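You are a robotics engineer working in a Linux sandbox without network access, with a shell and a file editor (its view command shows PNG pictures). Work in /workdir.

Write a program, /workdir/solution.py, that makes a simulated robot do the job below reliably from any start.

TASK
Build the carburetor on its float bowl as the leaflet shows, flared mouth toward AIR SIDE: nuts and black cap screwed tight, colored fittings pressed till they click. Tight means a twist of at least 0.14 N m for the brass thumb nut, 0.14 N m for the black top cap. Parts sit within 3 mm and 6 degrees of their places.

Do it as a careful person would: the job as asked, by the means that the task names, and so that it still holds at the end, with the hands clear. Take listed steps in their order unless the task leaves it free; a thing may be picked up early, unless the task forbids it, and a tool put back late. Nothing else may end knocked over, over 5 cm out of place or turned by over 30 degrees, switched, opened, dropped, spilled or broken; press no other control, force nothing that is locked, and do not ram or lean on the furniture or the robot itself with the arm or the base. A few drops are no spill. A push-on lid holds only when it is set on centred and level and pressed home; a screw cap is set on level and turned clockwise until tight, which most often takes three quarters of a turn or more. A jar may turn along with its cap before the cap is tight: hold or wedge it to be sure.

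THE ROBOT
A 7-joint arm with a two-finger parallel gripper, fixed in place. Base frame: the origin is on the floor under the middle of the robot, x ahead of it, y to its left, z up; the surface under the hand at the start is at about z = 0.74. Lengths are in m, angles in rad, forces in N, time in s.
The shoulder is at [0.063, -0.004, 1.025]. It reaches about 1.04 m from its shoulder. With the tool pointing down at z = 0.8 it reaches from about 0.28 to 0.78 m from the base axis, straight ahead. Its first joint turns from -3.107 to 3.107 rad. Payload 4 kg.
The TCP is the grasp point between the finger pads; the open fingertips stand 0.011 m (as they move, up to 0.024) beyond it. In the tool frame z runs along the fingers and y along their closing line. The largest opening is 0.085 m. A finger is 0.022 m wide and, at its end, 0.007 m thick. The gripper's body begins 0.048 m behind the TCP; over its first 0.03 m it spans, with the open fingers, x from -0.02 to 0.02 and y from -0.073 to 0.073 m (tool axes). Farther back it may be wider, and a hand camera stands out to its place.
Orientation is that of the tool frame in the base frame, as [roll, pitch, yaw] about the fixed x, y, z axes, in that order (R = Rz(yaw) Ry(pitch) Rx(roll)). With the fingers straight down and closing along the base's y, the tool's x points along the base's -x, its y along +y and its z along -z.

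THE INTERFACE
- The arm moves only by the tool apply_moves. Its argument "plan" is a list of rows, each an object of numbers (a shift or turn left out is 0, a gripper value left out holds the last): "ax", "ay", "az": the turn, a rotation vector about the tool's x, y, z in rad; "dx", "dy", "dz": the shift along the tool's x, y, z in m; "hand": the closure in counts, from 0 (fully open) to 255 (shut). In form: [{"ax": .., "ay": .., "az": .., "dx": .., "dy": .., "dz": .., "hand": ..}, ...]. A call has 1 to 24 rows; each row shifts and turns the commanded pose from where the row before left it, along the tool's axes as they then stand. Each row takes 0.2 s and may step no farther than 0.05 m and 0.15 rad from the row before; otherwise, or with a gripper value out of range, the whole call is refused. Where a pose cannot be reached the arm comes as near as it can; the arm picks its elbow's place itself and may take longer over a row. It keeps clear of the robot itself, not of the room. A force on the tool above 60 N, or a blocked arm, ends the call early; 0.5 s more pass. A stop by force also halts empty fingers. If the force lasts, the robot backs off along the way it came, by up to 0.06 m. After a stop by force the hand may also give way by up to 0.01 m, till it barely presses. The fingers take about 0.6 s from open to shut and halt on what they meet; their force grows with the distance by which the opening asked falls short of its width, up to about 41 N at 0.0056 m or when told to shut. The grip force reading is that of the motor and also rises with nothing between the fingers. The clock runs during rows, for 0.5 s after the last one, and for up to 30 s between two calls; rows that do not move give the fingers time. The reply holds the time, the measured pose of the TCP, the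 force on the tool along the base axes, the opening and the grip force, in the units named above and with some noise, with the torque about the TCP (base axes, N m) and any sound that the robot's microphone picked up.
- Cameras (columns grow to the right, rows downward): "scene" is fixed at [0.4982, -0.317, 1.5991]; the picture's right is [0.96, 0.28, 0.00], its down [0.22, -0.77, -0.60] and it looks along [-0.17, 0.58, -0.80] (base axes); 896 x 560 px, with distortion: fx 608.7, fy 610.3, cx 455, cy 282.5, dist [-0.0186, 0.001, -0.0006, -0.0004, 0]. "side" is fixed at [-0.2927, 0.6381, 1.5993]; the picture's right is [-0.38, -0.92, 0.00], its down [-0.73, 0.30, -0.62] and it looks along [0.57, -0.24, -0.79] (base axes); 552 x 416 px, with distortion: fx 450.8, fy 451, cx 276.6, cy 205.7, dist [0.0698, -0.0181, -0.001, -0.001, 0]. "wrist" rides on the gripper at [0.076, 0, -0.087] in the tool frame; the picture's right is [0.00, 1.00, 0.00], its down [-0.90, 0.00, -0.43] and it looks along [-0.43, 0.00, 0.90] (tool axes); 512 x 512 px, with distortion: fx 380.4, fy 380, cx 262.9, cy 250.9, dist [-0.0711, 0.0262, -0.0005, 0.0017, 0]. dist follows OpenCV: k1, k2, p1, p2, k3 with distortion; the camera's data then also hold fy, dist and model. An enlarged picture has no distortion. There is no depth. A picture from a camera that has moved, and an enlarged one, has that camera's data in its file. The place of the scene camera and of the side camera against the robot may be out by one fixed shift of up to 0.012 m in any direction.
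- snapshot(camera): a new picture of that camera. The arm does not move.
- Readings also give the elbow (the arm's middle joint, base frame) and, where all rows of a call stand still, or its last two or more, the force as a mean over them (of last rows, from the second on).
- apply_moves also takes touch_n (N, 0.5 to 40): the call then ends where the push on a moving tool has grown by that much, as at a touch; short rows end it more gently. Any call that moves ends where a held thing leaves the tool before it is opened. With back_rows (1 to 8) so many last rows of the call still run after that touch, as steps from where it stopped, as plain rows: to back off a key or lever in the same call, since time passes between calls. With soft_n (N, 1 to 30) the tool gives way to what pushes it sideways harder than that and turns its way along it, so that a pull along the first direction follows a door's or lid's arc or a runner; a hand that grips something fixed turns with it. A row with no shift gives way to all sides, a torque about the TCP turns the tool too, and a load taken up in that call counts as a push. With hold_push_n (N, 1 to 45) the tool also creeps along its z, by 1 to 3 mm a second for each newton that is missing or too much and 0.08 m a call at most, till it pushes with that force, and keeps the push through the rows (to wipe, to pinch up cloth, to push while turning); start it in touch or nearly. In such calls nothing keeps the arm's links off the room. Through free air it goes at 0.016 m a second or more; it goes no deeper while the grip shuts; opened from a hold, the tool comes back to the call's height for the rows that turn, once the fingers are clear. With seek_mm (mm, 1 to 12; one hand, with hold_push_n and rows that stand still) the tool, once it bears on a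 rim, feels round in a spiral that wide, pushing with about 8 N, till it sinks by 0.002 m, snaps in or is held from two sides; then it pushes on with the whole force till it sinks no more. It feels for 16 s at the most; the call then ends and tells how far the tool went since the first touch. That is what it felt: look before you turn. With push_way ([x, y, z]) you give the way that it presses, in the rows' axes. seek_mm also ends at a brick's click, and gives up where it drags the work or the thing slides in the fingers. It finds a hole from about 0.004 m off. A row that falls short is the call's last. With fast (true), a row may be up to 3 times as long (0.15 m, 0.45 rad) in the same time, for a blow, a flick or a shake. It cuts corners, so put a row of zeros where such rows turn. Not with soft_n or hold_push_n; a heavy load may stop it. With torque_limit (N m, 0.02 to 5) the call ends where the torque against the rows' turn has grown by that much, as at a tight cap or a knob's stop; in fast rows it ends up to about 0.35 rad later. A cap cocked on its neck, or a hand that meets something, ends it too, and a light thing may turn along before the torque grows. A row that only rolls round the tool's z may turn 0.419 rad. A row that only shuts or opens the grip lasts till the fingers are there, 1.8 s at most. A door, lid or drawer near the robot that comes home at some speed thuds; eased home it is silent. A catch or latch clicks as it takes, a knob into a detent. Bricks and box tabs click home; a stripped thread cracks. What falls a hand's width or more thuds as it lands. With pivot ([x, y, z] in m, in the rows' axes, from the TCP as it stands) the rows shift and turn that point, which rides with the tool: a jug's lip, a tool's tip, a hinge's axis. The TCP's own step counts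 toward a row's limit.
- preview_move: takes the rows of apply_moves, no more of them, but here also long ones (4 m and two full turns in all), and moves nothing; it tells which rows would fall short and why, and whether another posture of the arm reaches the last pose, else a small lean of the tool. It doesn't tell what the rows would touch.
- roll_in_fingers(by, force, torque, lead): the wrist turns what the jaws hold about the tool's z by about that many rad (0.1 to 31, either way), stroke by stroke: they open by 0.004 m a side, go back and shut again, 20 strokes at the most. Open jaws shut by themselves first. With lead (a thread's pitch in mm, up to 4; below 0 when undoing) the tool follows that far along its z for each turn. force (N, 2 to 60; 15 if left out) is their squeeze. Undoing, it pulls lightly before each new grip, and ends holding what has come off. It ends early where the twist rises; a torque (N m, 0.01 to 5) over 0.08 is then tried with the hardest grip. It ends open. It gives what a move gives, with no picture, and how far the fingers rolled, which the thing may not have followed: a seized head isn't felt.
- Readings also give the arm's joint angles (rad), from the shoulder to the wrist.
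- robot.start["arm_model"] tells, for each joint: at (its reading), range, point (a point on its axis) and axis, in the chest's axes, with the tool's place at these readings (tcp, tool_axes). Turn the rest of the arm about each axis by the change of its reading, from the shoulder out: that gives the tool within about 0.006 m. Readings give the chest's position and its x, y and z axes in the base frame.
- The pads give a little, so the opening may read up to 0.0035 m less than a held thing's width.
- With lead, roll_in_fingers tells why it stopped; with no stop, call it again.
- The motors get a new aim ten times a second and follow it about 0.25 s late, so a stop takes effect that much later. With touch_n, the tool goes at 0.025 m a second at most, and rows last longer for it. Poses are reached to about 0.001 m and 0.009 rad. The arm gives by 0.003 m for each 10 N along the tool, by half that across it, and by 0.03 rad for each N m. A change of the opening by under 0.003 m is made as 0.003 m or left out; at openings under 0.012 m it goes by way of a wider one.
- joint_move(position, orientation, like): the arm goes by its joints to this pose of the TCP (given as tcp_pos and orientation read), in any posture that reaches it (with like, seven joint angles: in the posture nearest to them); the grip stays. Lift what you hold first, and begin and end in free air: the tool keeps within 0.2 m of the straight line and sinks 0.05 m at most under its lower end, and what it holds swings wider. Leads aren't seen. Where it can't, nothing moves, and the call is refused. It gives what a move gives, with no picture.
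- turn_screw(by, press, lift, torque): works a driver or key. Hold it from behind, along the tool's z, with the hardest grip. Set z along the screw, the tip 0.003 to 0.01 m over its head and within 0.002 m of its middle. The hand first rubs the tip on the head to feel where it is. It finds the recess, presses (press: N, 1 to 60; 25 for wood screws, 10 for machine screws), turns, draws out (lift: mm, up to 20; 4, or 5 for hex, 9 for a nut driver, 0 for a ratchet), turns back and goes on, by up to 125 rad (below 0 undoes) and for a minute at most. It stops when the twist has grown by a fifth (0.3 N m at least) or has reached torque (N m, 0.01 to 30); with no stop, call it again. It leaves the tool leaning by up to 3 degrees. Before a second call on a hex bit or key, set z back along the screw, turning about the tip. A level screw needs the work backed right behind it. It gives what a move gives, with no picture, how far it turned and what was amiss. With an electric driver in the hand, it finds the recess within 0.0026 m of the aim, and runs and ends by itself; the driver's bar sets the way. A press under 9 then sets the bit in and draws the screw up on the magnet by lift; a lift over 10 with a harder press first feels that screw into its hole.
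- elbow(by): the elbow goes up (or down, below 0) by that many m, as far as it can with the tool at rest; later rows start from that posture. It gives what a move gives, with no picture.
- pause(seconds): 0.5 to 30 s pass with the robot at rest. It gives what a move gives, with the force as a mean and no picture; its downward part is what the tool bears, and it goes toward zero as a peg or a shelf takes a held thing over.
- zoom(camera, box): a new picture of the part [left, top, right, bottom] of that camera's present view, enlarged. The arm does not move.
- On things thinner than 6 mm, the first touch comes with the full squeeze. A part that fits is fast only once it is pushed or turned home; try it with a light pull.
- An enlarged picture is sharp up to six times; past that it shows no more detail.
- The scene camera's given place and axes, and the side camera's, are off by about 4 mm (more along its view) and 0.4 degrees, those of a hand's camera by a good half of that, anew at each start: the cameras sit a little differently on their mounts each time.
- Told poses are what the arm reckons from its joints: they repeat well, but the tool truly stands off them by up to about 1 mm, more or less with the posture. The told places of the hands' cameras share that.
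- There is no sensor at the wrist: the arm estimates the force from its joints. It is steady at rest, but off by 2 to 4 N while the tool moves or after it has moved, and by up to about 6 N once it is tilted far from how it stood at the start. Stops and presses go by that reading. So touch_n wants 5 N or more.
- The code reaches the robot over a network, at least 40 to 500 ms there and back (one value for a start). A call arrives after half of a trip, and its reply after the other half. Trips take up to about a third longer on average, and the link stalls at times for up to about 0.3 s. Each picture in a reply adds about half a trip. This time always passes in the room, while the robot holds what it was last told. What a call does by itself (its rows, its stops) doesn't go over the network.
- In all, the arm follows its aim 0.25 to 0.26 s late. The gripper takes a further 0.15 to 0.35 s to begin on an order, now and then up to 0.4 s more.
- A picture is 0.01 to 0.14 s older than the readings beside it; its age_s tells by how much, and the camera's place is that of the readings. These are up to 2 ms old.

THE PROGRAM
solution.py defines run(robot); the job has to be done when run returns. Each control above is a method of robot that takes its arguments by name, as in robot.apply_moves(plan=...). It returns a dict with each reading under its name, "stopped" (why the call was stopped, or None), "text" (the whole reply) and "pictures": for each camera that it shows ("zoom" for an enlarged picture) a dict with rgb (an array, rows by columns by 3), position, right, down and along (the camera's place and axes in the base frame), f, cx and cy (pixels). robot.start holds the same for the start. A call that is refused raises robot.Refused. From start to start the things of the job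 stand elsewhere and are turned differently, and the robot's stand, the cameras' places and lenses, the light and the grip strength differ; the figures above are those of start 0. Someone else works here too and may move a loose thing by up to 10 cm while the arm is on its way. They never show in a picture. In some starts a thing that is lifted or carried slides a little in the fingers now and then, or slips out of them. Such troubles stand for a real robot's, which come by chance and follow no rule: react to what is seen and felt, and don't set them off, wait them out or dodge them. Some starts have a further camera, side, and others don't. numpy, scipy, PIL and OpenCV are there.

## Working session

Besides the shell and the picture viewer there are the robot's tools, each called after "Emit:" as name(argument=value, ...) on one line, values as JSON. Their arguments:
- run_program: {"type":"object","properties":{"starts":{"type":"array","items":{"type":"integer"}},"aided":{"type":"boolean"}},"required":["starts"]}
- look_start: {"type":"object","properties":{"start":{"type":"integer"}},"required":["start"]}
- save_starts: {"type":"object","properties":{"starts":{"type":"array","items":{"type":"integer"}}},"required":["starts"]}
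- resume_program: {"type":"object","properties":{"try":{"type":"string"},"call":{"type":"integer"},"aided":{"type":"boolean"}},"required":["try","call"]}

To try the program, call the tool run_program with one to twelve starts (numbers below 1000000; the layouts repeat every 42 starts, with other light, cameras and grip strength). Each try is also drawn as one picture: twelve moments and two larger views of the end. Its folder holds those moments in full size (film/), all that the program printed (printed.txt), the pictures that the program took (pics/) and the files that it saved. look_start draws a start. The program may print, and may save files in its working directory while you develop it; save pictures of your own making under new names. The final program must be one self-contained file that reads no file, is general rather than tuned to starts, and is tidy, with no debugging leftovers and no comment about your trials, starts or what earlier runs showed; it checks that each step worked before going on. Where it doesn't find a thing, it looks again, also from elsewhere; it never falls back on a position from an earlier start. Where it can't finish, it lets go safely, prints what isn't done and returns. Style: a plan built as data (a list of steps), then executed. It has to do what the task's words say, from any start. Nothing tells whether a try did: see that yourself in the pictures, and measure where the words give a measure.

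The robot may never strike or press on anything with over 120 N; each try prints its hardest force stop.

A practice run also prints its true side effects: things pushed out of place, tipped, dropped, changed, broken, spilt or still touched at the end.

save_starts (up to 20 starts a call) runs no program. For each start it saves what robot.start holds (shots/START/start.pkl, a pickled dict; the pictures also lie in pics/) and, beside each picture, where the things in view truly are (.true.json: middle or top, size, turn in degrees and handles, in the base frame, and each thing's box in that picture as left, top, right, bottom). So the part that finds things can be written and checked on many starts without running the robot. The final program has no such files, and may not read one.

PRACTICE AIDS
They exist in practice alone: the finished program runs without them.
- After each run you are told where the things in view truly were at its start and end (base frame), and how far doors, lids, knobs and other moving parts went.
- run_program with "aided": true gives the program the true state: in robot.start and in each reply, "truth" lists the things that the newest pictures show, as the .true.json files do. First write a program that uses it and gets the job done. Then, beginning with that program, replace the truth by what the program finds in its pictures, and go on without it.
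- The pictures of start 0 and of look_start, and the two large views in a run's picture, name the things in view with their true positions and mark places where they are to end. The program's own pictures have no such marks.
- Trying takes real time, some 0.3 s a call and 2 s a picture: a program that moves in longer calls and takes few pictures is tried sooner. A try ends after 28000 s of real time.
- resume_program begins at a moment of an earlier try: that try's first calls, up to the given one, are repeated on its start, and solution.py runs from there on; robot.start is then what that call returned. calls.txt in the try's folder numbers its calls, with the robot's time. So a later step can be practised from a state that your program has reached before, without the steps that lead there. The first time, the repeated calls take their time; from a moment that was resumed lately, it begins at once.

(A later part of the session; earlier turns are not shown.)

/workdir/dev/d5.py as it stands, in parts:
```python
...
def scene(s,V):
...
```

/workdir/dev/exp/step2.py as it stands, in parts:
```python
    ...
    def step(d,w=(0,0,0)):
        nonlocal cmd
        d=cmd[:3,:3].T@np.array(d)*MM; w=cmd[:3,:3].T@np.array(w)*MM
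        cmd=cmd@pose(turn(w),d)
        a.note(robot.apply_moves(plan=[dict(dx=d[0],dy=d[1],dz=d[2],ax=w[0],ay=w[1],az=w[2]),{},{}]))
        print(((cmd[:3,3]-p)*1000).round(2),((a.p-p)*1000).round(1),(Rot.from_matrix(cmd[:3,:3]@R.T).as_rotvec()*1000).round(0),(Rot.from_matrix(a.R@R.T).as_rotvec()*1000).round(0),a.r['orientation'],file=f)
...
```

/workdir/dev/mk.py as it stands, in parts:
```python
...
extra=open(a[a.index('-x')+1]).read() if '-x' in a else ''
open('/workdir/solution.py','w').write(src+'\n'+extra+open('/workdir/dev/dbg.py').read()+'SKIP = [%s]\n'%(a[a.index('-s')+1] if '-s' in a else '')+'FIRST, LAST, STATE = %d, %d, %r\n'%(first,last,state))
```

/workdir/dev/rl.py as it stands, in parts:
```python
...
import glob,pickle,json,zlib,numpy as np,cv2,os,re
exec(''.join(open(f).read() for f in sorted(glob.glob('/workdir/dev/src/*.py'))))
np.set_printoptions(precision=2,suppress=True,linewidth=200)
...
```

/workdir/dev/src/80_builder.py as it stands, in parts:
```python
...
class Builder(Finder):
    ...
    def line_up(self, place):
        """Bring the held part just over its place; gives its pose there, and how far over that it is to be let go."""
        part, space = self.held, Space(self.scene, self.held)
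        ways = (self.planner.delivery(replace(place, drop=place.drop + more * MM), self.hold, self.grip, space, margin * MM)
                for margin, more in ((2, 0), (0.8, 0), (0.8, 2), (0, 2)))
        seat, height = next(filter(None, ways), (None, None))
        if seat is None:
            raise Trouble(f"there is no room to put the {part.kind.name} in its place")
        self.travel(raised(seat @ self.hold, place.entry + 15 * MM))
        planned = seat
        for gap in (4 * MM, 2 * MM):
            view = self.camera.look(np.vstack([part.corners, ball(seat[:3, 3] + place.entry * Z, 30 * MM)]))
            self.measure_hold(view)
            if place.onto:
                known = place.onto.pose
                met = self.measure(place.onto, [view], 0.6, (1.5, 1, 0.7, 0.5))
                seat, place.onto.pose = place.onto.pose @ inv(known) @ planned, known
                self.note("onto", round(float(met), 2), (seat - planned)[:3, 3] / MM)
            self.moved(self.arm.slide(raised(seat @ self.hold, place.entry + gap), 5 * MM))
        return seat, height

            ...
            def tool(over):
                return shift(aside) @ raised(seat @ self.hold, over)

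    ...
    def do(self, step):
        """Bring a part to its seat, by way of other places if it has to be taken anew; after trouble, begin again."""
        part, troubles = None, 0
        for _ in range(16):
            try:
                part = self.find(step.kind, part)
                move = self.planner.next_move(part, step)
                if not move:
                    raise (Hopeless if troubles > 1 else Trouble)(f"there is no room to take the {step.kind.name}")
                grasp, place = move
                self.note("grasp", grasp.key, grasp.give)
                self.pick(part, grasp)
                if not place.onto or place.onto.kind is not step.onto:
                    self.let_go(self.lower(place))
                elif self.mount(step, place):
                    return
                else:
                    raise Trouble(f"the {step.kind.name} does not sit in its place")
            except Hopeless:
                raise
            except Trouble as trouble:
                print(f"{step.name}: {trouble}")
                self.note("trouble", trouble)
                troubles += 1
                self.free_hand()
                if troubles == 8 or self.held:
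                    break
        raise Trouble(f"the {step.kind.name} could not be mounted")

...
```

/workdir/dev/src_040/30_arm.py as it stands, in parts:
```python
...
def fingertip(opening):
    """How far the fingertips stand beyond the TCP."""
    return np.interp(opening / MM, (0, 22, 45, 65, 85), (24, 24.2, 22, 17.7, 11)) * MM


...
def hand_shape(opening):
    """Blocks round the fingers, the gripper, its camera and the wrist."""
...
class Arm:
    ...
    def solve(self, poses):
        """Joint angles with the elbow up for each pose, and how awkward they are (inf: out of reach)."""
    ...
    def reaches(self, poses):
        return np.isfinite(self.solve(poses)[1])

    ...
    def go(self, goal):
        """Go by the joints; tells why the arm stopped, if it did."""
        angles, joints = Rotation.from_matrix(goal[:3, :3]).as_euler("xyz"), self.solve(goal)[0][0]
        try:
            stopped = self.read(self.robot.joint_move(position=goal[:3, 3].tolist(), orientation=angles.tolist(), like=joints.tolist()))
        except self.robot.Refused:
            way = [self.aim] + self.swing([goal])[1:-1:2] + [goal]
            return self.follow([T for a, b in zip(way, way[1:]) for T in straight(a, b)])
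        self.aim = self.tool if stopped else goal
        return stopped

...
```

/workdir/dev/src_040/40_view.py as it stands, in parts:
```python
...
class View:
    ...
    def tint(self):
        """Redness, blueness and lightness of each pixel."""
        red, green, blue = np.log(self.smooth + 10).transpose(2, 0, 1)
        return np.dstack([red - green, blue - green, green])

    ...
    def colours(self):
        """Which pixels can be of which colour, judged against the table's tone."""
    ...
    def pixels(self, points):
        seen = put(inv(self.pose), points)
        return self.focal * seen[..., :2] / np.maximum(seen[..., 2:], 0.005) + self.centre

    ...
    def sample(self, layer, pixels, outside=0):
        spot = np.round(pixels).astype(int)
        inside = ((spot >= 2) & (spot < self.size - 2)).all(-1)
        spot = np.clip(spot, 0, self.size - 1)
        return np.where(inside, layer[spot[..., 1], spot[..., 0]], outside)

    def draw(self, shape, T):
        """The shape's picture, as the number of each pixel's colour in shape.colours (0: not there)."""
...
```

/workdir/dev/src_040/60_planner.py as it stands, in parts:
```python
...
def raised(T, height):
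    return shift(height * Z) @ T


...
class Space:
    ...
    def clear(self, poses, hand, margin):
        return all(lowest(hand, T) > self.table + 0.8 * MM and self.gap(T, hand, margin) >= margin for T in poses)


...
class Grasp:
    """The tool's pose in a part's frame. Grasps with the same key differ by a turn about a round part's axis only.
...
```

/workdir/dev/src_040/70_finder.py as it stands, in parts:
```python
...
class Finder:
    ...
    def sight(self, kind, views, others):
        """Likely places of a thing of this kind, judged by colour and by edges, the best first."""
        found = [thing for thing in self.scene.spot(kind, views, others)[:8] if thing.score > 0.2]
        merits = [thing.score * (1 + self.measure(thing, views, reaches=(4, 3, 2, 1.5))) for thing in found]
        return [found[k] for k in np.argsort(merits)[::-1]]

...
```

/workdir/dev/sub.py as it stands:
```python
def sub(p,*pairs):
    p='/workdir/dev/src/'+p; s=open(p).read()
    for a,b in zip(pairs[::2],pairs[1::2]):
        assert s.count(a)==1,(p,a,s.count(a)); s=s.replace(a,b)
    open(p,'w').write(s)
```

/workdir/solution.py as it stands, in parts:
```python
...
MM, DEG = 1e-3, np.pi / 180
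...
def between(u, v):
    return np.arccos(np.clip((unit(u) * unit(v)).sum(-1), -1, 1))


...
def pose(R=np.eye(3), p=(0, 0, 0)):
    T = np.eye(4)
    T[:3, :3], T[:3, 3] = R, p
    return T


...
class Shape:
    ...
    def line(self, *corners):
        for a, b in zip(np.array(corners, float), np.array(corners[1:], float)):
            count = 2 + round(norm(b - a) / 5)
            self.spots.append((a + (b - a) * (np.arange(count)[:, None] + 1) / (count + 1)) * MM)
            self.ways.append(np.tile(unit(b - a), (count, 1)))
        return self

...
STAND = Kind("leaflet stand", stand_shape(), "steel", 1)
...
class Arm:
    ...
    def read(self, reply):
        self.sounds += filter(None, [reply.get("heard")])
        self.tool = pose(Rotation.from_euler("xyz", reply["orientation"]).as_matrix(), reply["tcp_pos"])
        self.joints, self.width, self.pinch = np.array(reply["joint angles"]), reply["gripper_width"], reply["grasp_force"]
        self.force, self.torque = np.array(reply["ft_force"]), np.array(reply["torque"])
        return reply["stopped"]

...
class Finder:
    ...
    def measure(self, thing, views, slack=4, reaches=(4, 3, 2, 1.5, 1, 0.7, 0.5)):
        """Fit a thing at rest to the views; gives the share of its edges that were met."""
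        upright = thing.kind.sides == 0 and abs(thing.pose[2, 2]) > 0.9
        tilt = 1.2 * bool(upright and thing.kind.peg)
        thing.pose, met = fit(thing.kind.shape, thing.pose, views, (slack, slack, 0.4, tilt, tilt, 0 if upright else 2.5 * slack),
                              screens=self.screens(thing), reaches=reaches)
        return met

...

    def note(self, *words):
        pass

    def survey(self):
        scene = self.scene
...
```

Emit:
run_program(starts=[53,45,59,49,46,66], aided=true)

```text
start 53: the program ran to its end; ended at 1080 s after 609 calls; force stops 0; side effects: none; picture: runs/041_start53/film.png
truly, at the start (base frame, m): black float middle [0.179, 0.424, 0.752], turned 55.0 degrees; black float middle [0.074, 0.729, 0.752], turned -152.0 degrees; green bowl gasket middle [0.106, 0.573, 0.755], turned -45.0 degrees; carburetor body middle [0.288, 0.481, 0.779], turned 34.0 degrees; throttle slide middle [0.426, 0.266, 0.769], turned -12.0 degrees; brass jet needle middle [0.588, 0.333, 0.778], turned -45.0 degrees; slide spring middle [0.36, 0.218, 0.752], turned -155.0 degrees; brass thumb nut middle [0.237, 0.613, 0.751], turned 31.0 degrees; brass thumb nut middle [0.205, 0.719, 0.751], turned -1.0 degrees; black top cap middle [0.474, 0.138, 0.758], turned -41.0 degrees; red cable boot middle [0.373, 0.401, 0.748], turned 10.0 degrees; blue choke plunger middle [0.777, 0.249, 0.748], turned -23.0 degrees; yellow vent cap middle [0.672, 0.248, 0.773], turned -45.0 degrees; white fuel inlet middle [0.714, 0.205, 0.779], turned -45.0 degrees
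truly, at the end (base frame, m): black float middle [0.481, 0.437, 0.776], turned -45.0 degrees; black float middle [0.459, 0.46, 0.776], turned 134.0 degrees; green bowl gasket middle [0.471, 0.449, 0.793], turned -45.0 degrees; carburetor body middle [0.469, 0.448, 0.834], turned -45.0 degrees; throttle slide middle [0.426, 0.266, 0.769], turned -12.0 degrees; brass jet needle middle [0.588, 0.333, 0.778], turned -45.0 degrees; slide spring middle [0.36, 0.218, 0.752], turned -155.0 degrees; brass thumb nut middle [0.425, 0.494, 0.815], turned 85.0 degrees; brass thumb nut middle [0.515, 0.404, 0.815], turned -84.0 degrees; black top cap middle [0.474, 0.138, 0.758], turned -41.0 degrees; red cable boot middle [0.373, 0.401, 0.748], turned 10.0 degrees; blue choke plunger middle [0.777, 0.249, 0.748], turned -23.0 degrees; yellow vent cap middle [0.672, 0.248, 0.773], turned -45.0 degrees; white fuel inlet middle [0.714, 0.205, 0.779], turned -45.0 degrees; tip-up leaflet middle [0.796, 0.436, 0.873], turned 135.0 degrees; carburetor leaflet middle [0.465, 0.816, 0.873], turned -44.0 degrees
Done: first float on its pin
Done: second float on its pin
Done: gasket over the studs
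Done: body over the studs
first thumb nut: the thumb nut slipped out of the fingers
Done: first thumb nut
Done: second thumb nut

start 45: the program ran to its end; ended at 1306 s after 697 calls; force stops 0; side effects: none; picture: runs/041_start45/film.png
truly, at the start (base frame, m): black float middle [0.511, 0.31, 0.752], turned 14.0 degrees; black float middle [0.283, 0.446, 0.752], turned -1.0 degrees; green bowl gasket middle [0.141, 0.608, 0.755], turned -45.0 degrees; carburetor body middle [0.413, 0.589, 0.779], turned 90.0 degrees; throttle slide middle [0.505, 0.162, 0.769], turned 14.0 degrees; brass jet needle middle [0.623, 0.368, 0.778], turned -45.0 degrees; slide spring middle [0.535, 0.228, 0.752], turned 21.0 degrees; brass thumb nut middle [0.353, 0.47, 0.751], turned -141.0 degrees; brass thumb nut middle [0.261, 0.69, 0.751], turned 52.0 degrees; black top cap middle [0.412, 0.316, 0.758], turned -10.0 degrees; red cable boot middle [0.466, 0.276, 0.748], turned -69.0 degrees; blue choke plunger middle [0.815, 0.203, 0.748], turned -155.0 degrees; yellow vent cap middle [0.707, 0.283, 0.773], turned -45.0 degrees; white fuel inlet middle [0.749, 0.241, 0.779], turned -45.0 degrees
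truly, at the end (base frame, m): black float middle [0.493, 0.496, 0.776], turned -45.0 degrees; black float middle [0.517, 0.473, 0.776], turned -45.0 degrees; green bowl gasket middle [0.506, 0.484, 0.793], turned -45.0 degrees; carburetor body middle [0.503, 0.483, 0.834], turned -45.0 degrees; throttle slide middle [0.505, 0.162, 0.769], turned 14.0 degrees; brass jet needle middle [0.623, 0.368, 0.778], turned -45.0 degrees; slide spring middle [0.535, 0.228, 0.752], turned 21.0 degrees; brass thumb nut middle [0.46, 0.53, 0.815], turned 123.0 degrees; brass thumb nut middle [0.551, 0.439, 0.815], turned -97.0 degrees; black top cap middle [0.412, 0.316, 0.758], turned -10.0 degrees; red cable boot middle [0.466, 0.276, 0.748], turned -69.0 degrees; blue choke plunger middle [0.815, 0.203, 0.748], turned -155.0 degrees; yellow vent cap middle [0.707, 0.283, 0.773], turned -45.0 degrees; white fuel inlet middle [0.749, 0.241, 0.779], turned -45.0 degrees; tip-up leaflet middle [0.832, 0.471, 0.873], turned 135.0 degrees; carburetor leaflet middle [0.508, 0.854, 0.873], turned -40.0 degrees
Done: first float on its pin
Done: second float on its pin
Done: gasket over the studs
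Done: body over the studs
Done: first thumb nut
Done: second thumb nut

start 59: the program ran to its end; ended at 1446 s after 650 calls; force stops 0; side effects: none; picture: runs/041_start59/film.png
truly, at the start (base frame, m): black float middle [0.434, -0.02, 0.752], turned 67.0 degrees; black float middle [0.552, 0.111, 0.752], turned -10.0 degrees; green bowl gasket middle [0.38, 0.28, 0.755], turned -90.0 degrees; carburetor body middle [0.556, 0.241, 0.779], turned -120.0 degrees; throttle slide middle [0.626, -0.273, 0.769], turned -56.0 degrees; brass jet needle middle [0.551, -0.231, 0.778], turned -90.0 degrees; slide spring middle [0.363, 0.102, 0.752], turned -7.0 degrees; brass thumb nut middle [0.295, 0.322, 0.751], turned 85.0 degrees; brass thumb nut middle [0.505, 0.397, 0.751], turned -136.0 degrees; black top cap middle [0.54, -0.49, 0.758], turned 26.0 degrees; red cable boot middle [0.323, -0.079, 0.748], turned -149.0 degrees; blue choke plunger middle [0.635, -0.38, 0.748], turned -116.0 degrees; yellow vent cap middle [0.55, -0.35, 0.773], turned -90.0 degrees; white fuel inlet middle [0.55, -0.41, 0.779], turned -90.0 degrees
truly, at the end (base frame, m): black float middle [0.55, -0.082, 0.776], turned 90.0 degrees; black float middle [0.55, -0.048, 0.776], turned -89.0 degrees; green bowl gasket middle [0.55, -0.066, 0.793], turned 90.0 degrees; carburetor body middle [0.548, -0.065, 0.834], turned -90.0 degrees; throttle slide middle [0.626, -0.273, 0.769], turned -56.0 degrees; brass jet needle middle [0.551, -0.231, 0.778], turned -90.0 degrees; slide spring middle [0.363, 0.102, 0.752], turned -7.0 degrees; brass thumb nut middle [0.55, -0.129, 0.815], turned -118.0 degrees; brass thumb nut middle [0.55, -0.001, 0.815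], turned -94.0 degrees; black top cap middle [0.54, -0.49, 0.758], turned 26.0 degrees; red cable boot middle [0.323, -0.079, 0.748], turned -149.0 degrees; blue choke plunger middle [0.635, -0.38, 0.748], turned -116.0 degrees; yellow vent cap middle [0.55, -0.35, 0.773], turned -90.0 degrees; white fuel inlet middle [0.55, -0.41, 0.779], turned -90.0 degrees; tip-up leaflet middle [0.771, -0.305, 0.873], turned 90.0 degrees; carburetor leaflet middle [0.799, 0.164, 0.873], turned -98.0 degrees
first float on its pin: the float is no longer at its place
Done: first float on its pin
Done: second float on its pin
Done: gasket over the studs
Done: body over the studs
Done: first thumb nut
Done: second thumb nut

start 49: the program ran to its end; ended at 1220 s after 595 calls; force stops 0; side effects: none; picture: runs/041_start49/film.png
truly, at the start (base frame, m): black float middle [0.184, 0.317, 0.752], turned 160.0 degrees; black float middle [0.194, 0.705, 0.752], turned -73.0 degrees; green bowl gasket middle [0.072, 0.536, 0.755], turned -40.0 degrees; carburetor body middle [0.271, 0.549, 0.779], turned -113.0 degrees; throttle slide middle [0.746, 0.226, 0.769], turned -58.0 degrees; brass jet needle middle [0.553, 0.298, 0.778], turned -45.0 degrees; slide spring middle [0.27, 0.26, 0.752], turned -165.0 degrees; brass thumb nut middle [0.274, 0.742, 0.751], turned 37.0 degrees; brass thumb nut middle [0.086, 0.424, 0.751], turned -147.0 degrees; black top cap middle [0.337, 0.301, 0.758], turned -102.0 degrees; red cable boot middle [0.675, 0.209, 0.748], turned 140.0 degrees; blue choke plunger middle [0.455, 0.099, 0.748], turned -144.0 degrees; yellow vent cap middle [0.636, 0.212, 0.773], turned -45.0 degrees; white fuel inlet middle [0.679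, 0.17, 0.779], turned -45.0 degrees
truly, at the end (base frame, m): black float middle [0.446, 0.402, 0.776], turned 135.0 degrees; black float middle [0.423, 0.424, 0.776], turned -48.0 degrees; green bowl gasket middle [0.435, 0.414, 0.793], turned -45.0 degrees; carburetor body middle [0.434, 0.412, 0.834], turned -45.0 degrees; throttle slide middle [0.746, 0.226, 0.769], turned -58.0 degrees; brass jet needle middle [0.553, 0.298, 0.778], turned -45.0 degrees; slide spring middle [0.27, 0.26, 0.752], turned -165.0 degrees; brass thumb nut middle [0.39, 0.459, 0.815], turned -77.0 degrees; brass thumb nut middle [0.48, 0.368, 0.815], turned -88.0 degrees; black top cap middle [0.337, 0.301, 0.758], turned -102.0 degrees; blue choke plunger middle [0.455, 0.099, 0.748], turned -144.0 degrees; yellow vent cap middle [0.636, 0.212, 0.773], turned -45.0 degrees; white fuel inlet middle [0.679, 0.17, 0.779], turned -45.0 degrees; tip-up leaflet middle [0.761, 0.401, 0.873], turned 135.0 degrees; carburetor leaflet middle [0.481, 0.748, 0.873], turned -45.0 degrees
first float on its pin: the float is no longer at its place
Done: first float on its pin
Done: second float on its pin
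Done: gasket over the studs
Done: body over the studs
Done: first thumb nut
Done: second thumb nut

start 46: the program ran to its end; ended at 1463 s after 891 calls; force stops 0; side effects: none; picture: runs/041_start46/film.png
truly, at the start (base frame, m): black float middle [0.41, 0.265, 0.752], turned 121.0 degrees; black float middle [0.084, 0.661, 0.752], turned 119.0 degrees; green bowl gasket middle [0.106, 0.502, 0.755], turned -45.0 degrees; carburetor body middle [0.29, 0.398, 0.779], turned 114.0 degrees; throttle slide middle [0.477, 0.24, 0.769], turned 73.0 degrees; brass jet needle middle [0.588, 0.262, 0.778], turned -45.0 degrees; slide spring middle [0.326, 0.228, 0.752], turned 92.0 degrees; brass thumb nut middle [0.287, 0.65, 0.751], turned 24.0 degrees; brass thumb nut middle [0.471, 0.494, 0.751], turned -60.0 degrees; black top cap middle [0.769, 0.182, 0.758], turned -29.0 degrees; red cable boot middle [0.585, 0.301, 0.748], turned -70.0 degrees; blue choke plunger middle [0.623, 0.066, 0.748], turned -101.0 degrees; yellow vent cap middle [0.672, 0.177, 0.773], turned -45.0 degrees; white fuel inlet middle [0.714, 0.134, 0.779], turned -45.0 degrees
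truly, at the end (base frame, m): black float middle [0.482, 0.366, 0.776], turned 135.0 degrees; black float middle [0.458, 0.39, 0.776], turned 136.0 degrees; green bowl gasket middle [0.471, 0.379, 0.793], turned 135.0 degrees; carburetor body middle [0.469, 0.377, 0.834], turned -45.0 degrees; throttle slide middle [0.477, 0.24, 0.769], turned 73.0 degrees; brass jet needle middle [0.588, 0.262, 0.778], turned -45.0 degrees; slide spring middle [0.326, 0.228, 0.752], turned 92.0 degrees; brass thumb nut middle [0.515, 0.333, 0.815], turned -81.0 degrees; brass thumb nut middle [0.425, 0.424, 0.815], turned -75.0 degrees; black top cap middle [0.769, 0.182, 0.758], turned -29.0 degrees; red cable boot middle [0.585, 0.301, 0.748], turned -70.0 degrees; blue choke plunger middle [0.623, 0.066, 0.748], turned -101.0 degrees; yellow vent cap middle [0.672, 0.177, 0.773], turned -45.0 degrees; white fuel inlet middle [0.714, 0.134, 0.779], turned -45.0 degrees; tip-up leaflet middle [0.796, 0.365, 0.873], turned 135.0 degrees; carburetor leaflet middle [0.49, 0.713, 0.873], turned -36.0 degrees
first float on its pin: the float is no longer at its place
Done: first float on its pin
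Done: second float on its pin
Done: gasket over the studs
Done: body over the studs
Done: first thumb nut
Done: second thumb nut

start 66: the program ran to its end; ended at 1055 s after 612 calls; force stops 0; side effects: none; picture: runs/041_start66/film.png
truly, at the start (base frame, m): black float middle [0.623, -0.099, 0.752], turned -6.0 degrees; black float middle [0.384, 0.191, 0.752], turned 119.0 degrees; green bowl gasket middle [0.383, 0.336, 0.755], turned -89.0 degrees; carburetor body middle [0.439, 0.044, 0.779], turned -99.0 degrees; throttle slide middle [0.623, -0.291, 0.769], turned -157.0 degrees; brass jet needle middle [0.551, -0.181, 0.778], turned -90.0 degrees; slide spring middle [0.484, -0.136, 0.752], turned 46.0 degrees; brass thumb nut middle [0.346, 0.076, 0.751], turned -52.0 degrees; brass thumb nut middle [0.507, 0.285, 0.751], turned -13.0 degrees; black top cap middle [0.374, -0.125, 0.758], turned -178.0 degrees; red cable boot middle [0.361, -0.186, 0.748], turned -45.0 degrees; blue choke plunger middle [0.373, -0.311, 0.748], turned -69.0 degrees; yellow vent cap middle [0.55, -0.3, 0.773], turned -90.0 degrees; white fuel inlet middle [0.55, -0.36, 0.779], turned -90.0 degrees
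truly, at the end (base frame, m): black float middle [0.55, 0.001, 0.776], turned -90.0 degrees; black float middle [0.55, -0.032, 0.776], turned 90.0 degrees; green bowl gasket middle [0.55, -0.015, 0.793], turned 90.0 degrees; carburetor body middle [0.548, -0.015, 0.834], turned -90.0 degrees; throttle slide middle [0.623, -0.291, 0.769], turned -157.0 degrees; brass jet needle middle [0.551, -0.181, 0.778], turned -90.0 degrees; slide spring middle [0.484, -0.136, 0.752], turned 46.0 degrees; brass thumb nut middle [0.55, -0.079, 0.815], turned -133.0 degrees; brass thumb nut middle [0.55, 0.049, 0.815], turned -123.0 degrees; black top cap middle [0.374, -0.125, 0.758], turned -178.0 degrees; red cable boot middle [0.361, -0.186, 0.748], turned -45.0 degrees; blue choke plunger middle [0.373, -0.311, 0.748], turned -69.0 degrees; yellow vent cap middle [0.55, -0.3, 0.773], turned -90.0 degrees; white fuel inlet middle [0.55, -0.36, 0.779], turned -90.0 degrees; tip-up leaflet middle [0.771, -0.255, 0.873], turned 90.0 degrees; carburetor leaflet middle [0.769, 0.251, 0.873], turned -90.0 degrees
Done: first float on its pin
Done: second float on its pin
Done: gasket over the studs
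Done: body over the studs
Done: first thumb nut
Done: second thumb nut
```

```bash
cd /workdir; for d in runs/041*; do echo $d; awk '/^== [45]/{printf "\n  step %s:", $2} /^# nut/{gsub(/[\[\](),]/,""); printf " %s/%s", $4, $5} /^# truth.*nut/{printf " |yaw %s|", $(NF-2)}' $d/log.txt; echo; done
```

```text
runs/041_start45

  step 4: 130.0/0.12 130.0/0.21 129.0/0.22 129.0/0.24 129.0/0.24 130.0/0.16 |yaw 130| |yaw 123|
  step 5: -91.0/0.24 -91.0/0.09 -91.0/0.23 -91.0/0.15 -91.0/0.12 -91.0/0.23 |yaw 123| |yaw -91| |yaw 123| |yaw -97|
runs/041_start46

  step 4: -64.0/0.06 -65.0/-0.06 -65.0/0.08 -65.0/0.01 -65.0/0.18 -65.0/0.03 -65.0/0.11 -65.0/0.06 -65.0/0.08 -65.0/0.14 -65.0/0.11 -65.0/0.03 -65.0/0.13 -65.0/-0.03 -66.0/0.32 -66.0/0.18 -66.0/0.13 -66.0/0.26 |yaw -66| |yaw -75|
  step 5: 95.0/-0.05 2.0/0.11 -72.0/0.11 -73.0/0.23 -74.0/0.10 -74.0/0.14 -74.0/0.17 -74.0/0.06 -75.0/0.02 -75.0/0.08 -75.0/0.06 -75.0/0.20 -75.0/0.32 -75.0/0.02 -75.0/0.30 |yaw -75| |yaw -75| |yaw -81| |yaw -75|
runs/041_start49

  step 4: -82.0/0.05 -78.0/0.14 -82.0/0.05 -82.0/0.09 -82.0/0.25 -77.0/0.25 |yaw -77|
  step 5: -87.0/0.19 -87.0/0.13 -87.0/0.16 -87.0/0.20 -88.0/0.16 -88.0/0.33 |yaw -77| |yaw -88|
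runs/041_start53

  step 4: 82.0/0.21 82.0/0.23 81.0/0.26 81.0/0.31 81.0/0.28 85.0/0.23 |yaw 85|
  step 5: -49.0/0.05 -83.0/0.17 -84.0/0.22 -84.0/0.04 -84.0/0.13 -84.0/0.27 |yaw 85| |yaw -84|
runs/041_start59

  step 4: -93.0/0.08 -93.0/0.18 -94.0/0.20 -94.0/0.11 -94.0/0.10 -94.0/0.22 |yaw -94|
  step 5: -117.0/0.18 -117.0/0.26 -117.0/0.20 -117.0/0.19 -118.0/0.14 -118.0/0.17 |yaw -118| |yaw -94|
runs/041_start66

  step 4: -91.0/-0.04 -123.0/0.12 -123.0/0.16 -123.0/0.19 -123.0/0.26 -123.0/0.29 |yaw -123|
  step 5: -132.0/0.26 -132.0/0.28 -133.0/0.13 -133.0/0.21 -133.0/0.13 -133.0/0.27 |yaw -133| |yaw -123|
```

```bash
cd /workdir; python3 - <<'EOF'
import sys; sys.path.insert(0,'dev')
from sub import sub
sub('80_builder.py',
'''                met = self.measure(place.onto, [view], 0.6, (1.5, 1, 0.7, 0.5))
''','''                self.measure(place.onto, [view], 0.6, (1.5, 1, 0.7, 0.5))
''',
'''self.note("onto", round(float(met), 2), (seat - planned)[:3, 3] / MM)''','''self.note("onto", (seat - planned)[:3, 3] / MM)''',
'''            except Trouble as trouble:
                print(f"{step.name}: {trouble}")''','''            except (Trouble, self.robot.Refused) as trouble:
                print(f"{step.name}: {trouble}")''')
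EOF
cat > dev/final.py <<'EOF'
import glob, re
src = ''.join(open(f).read() for f in sorted(glob.glob('/workdir/dev/src/*.py')))
src = src.replace('    def note(self, *words):\n        pass\n\n', '')
src = re.sub(r'^ *self\.note\(.*\n', '', src, flags=re.M)
open('/workdir/solution.py', 'w').write(src)
compile(src, 'solution.py', 'exec')
EOF
python3 dev/final.py; grep -n -i "note\|truth\|open(\|pickle\|debug\|trial\|start [0-9]" solution.py; python3 -m pyflakes solution.py 2>&1 | head; awk 'length>140' solution.py | wc -l; awk '{print length}' solution.py | sort -n | tail -5; wc solution.py
python3 - <<'EOF'
import ast,re,collections
src=open('/workdir/solution.py').read(); t=ast.parse(src)
words=collections.Counter(re.findall(r'[A-Za-z_]\w*',src))
for n in ast.walk(t):
    if isinstance(n,(ast.FunctionDef,ast.ClassDef)) and words[n.name]<2: print('unused def',n.name)
    if isinstance(n,(ast.Import,ast.ImportFrom)):
        for a in n.names:
            if words[a.asname or a.name]<2: print('unused import',a.name)
    if isinstance(n,ast.Name) and isinstance(n.ctx,ast.Store) and words[n.id]<2: print('unused name',n.id,n.lineno)
    if isinstance(n,ast.Attribute) and isinstance(n.ctx,ast.Store) and words[n.attr]<2: print('unused attr',n.attr,n.lineno)
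    if isinstance(n,ast.FunctionDef):
        st={x.id for x in ast.walk(n) if isinstance(x,ast.Name) and isinstance(x.ctx,ast.Store)}|{a.arg for a in n.args.args}
        ld={x.id for x in ast.walk(n) if isinstance(x,ast.Name) and isinstance(x.ctx,ast.Load)}
        if st-ld-{'_','self'}: print(n.name,st-ld-{'_','self'})
EOF
```

```text
python3.13: No module named pyflakes
5
141
146
148
156
165
 1950 12326 97253 solution.py
```

```bash
cd /workdir; awk 'length>135{print FILENAME": "FNR": "$0}' dev/src/*.py | cut -c1-220
```

```text
dev/src/30_arm.py: 140:             stopped = self.read(self.robot.joint_move(position=goal[:3, 3].tolist(), orientation=angles.tolist(), like=joints.tolist()))
dev/src/40_view.py: 40:                 "brass": (red - 0.1 * np.minimum(blue + 0.3, 0) > 0.15) & (red + 0.1 * blue < 0.48) & (blue + 0.3 * (0.5 - light) < -0.05) & (light > -1.1),
dev/src/50_scene.py: 18:         if depth > 0.03 and (abs(view.pixels(thing.middle) - view.size / 2) < view.size / 2 + 2 * shape.reach * view.focal / depth).all():
dev/src/50_scene.py: 205:                 bare = np.concatenate([view.colours["no paper"][(view.draw(STAND.shape, T) > 0) & (view.blind == 0)] for view in steady])
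dev/src/60_planner.py: 89:         grasps.append(Grasp(pose(np.c_[np.cross(line, along), line, along], point), length, 90, 1.4 - 0.15 * past, ("ends", past, line[2])))
dev/src/60_planner.py: 214:         cost = self.arm.solve(tools)[1] + 0.1 * between(tools[:, :3, 0], self.arm.tool[:3, 0]) + (0.4 * norm(tools[:, :2, 3] - top[:2]) - room) / MM
dev/src/60_planner.py: 275:             tools = (pose(axes, middle + axes @ (aside * MM, span.min() + width / 2, past * MM - fingertip(width))) for past in (5, 3, 1))
dev/src/70_finder.py: 78:         tools = np.array([self.camera.gaze(middle, self.arm.outward(middle) + turn, lean, distance + more) for turn, lean, more in choices])
dev/src/70_finder.py: 157:             shade = [np.median(view.sample(view.tint[..., 2], view.pixels(label))) - np.median(view.sample(view.tint[..., 2], view.pixels(wood))) for view in facing]
dev/src/70_finder.py: 227:                 new = (thing for thing in self.sight(kind, views, others) if all(norm(thing.middle - place) > 0.015 for place in tried))
dev/src/70_finder.py: 235:         known = known or max((thing for thing in scene.things if thing.kind is kind and thing.loose), key=lambda thing: thing.score, default=None)
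dev/src/80_builder.py: 228:         tools = [T for T in tools if space.clear([raised(T, 8 * MM), raised(T, 35 * MM)], hand_shape(opening), 2 * MM) and arm.reaches(T)[0]]
```

```bash
cd /workdir; python3 - <<'EOF'
import sys; sys.path.insert(0,'dev')
from sub import sub
sub('30_arm.py',
'''        angles, joints = Rotation.from_matrix(goal[:3, :3]).as_euler("xyz"), self.solve(goal)[0][0]
''','''        angles, joints = Rotation.from_matrix(goal[:3, :3]).as_euler("xyz").tolist(), self.solve(goal)[0][0].tolist()
''',
'''orientation=angles.tolist(), like=joints.tolist()''','''orientation=angles, like=joints''')
sub('40_view.py',
''' & (red + 0.1 * blue < 0.48) & (blue + 0.3''',''' & (red + 0.1 * blue < 0.48)
                & (blue + 0.3''')
sub('50_scene.py',
'''        if depth > 0.03 and (abs(view.pixels(thing.middle) - view.size / 2) < view.size / 2 + 2 * shape.reach * view.focal / depth).all():
''','''        beyond_frame = (abs(view.pixels(thing.middle) - view.size / 2) - view.size / 2).max()
        if depth > 0.03 and beyond_frame < 2 * shape.reach * view.focal / depth:
''',
'''                bare = np.concatenate([view.colours["no paper"][(view.draw(STAND.shape, T) > 0) & (view.blind == 0)] for view in steady])
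''','''                bare = np.concatenate([view.colours["no paper"][(view.draw(STAND.shape, T) > 0) & (view.blind == 0)]
                                       for view in steady])
''')
sub('60_planner.py',
'''        grasps.append(Grasp(pose(np.c_[np.cross(line, along), line, along], point), length, 90, 1.4 - 0.15 * past, ("ends", past, line[2])))
''','''        tool = pose(np.c_[np.cross(line, along), line, along], point)
        grasps.append(Grasp(tool, length, 90, 1.4 - 0.15 * past, ("ends", past, line[2])))
''',
''' + 0.1 * between(tools[:, :3, 0], self.arm.tool[:3, 0]) + (0.4 * norm''',''' + 0.1 * between(tools[:, :3, 0], self.arm.tool[:3, 0])
        cost += (0.4 * norm''',
'''past * MM - fingertip(width))) for past in (5, 3, 1))''','''past * MM - fingertip(width)))
                     for past in (5, 3, 1))''')
sub('70_finder.py',
'''lean, distance + more) for turn, lean, more in choices])''','''lean, distance + more)
                          for turn, lean, more in choices])''',
'''            shade = [np.median(view.sample(view.tint[..., 2], view.pixels(label))) - np.median(view.sample(view.tint[..., 2], view.pixels(wood))) for view in facing]
''','''            shade = [np.median(view.sample(view.tint[..., 2], view.pixels(label)))
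                     - np.median(view.sample(view.tint[..., 2], view.pixels(wood))) for view in facing]
''',
'''self.sight(kind, views, others) if all(norm''','''self.sight(kind, views, others)
                       if all(norm''',
'''        known = known or max((thing for thing in scene.things if thing.kind is kind and thing.loose), key=lambda thing: thing.score, default=None)
''','''        loose = [thing for thing in scene.things if thing.kind is kind and thing.loose]
        known = known or max(loose, key=lambda thing: thing.score, default=None)
''')
sub('80_builder.py',
'''        tools = [T for T in tools if space.clear([raised(T, 8 * MM), raised(T, 35 * MM)], hand_shape(opening), 2 * MM) and arm.reaches(T)[0]]
''','''        tools = [T for T in tools
                 if space.clear([raised(T, 8 * MM), raised(T, 35 * MM)], hand_shape(opening), 2 * MM) and arm.reaches(T)[0]]
''')
EOF
python3 dev/final.py; awk '{print length}' solution.py | sort -n | tail -2; python3 -c "import solution; print(len(solution.PLAN))"; cp solution.py dev/final_v1.py
```

```text
134
134
14
```

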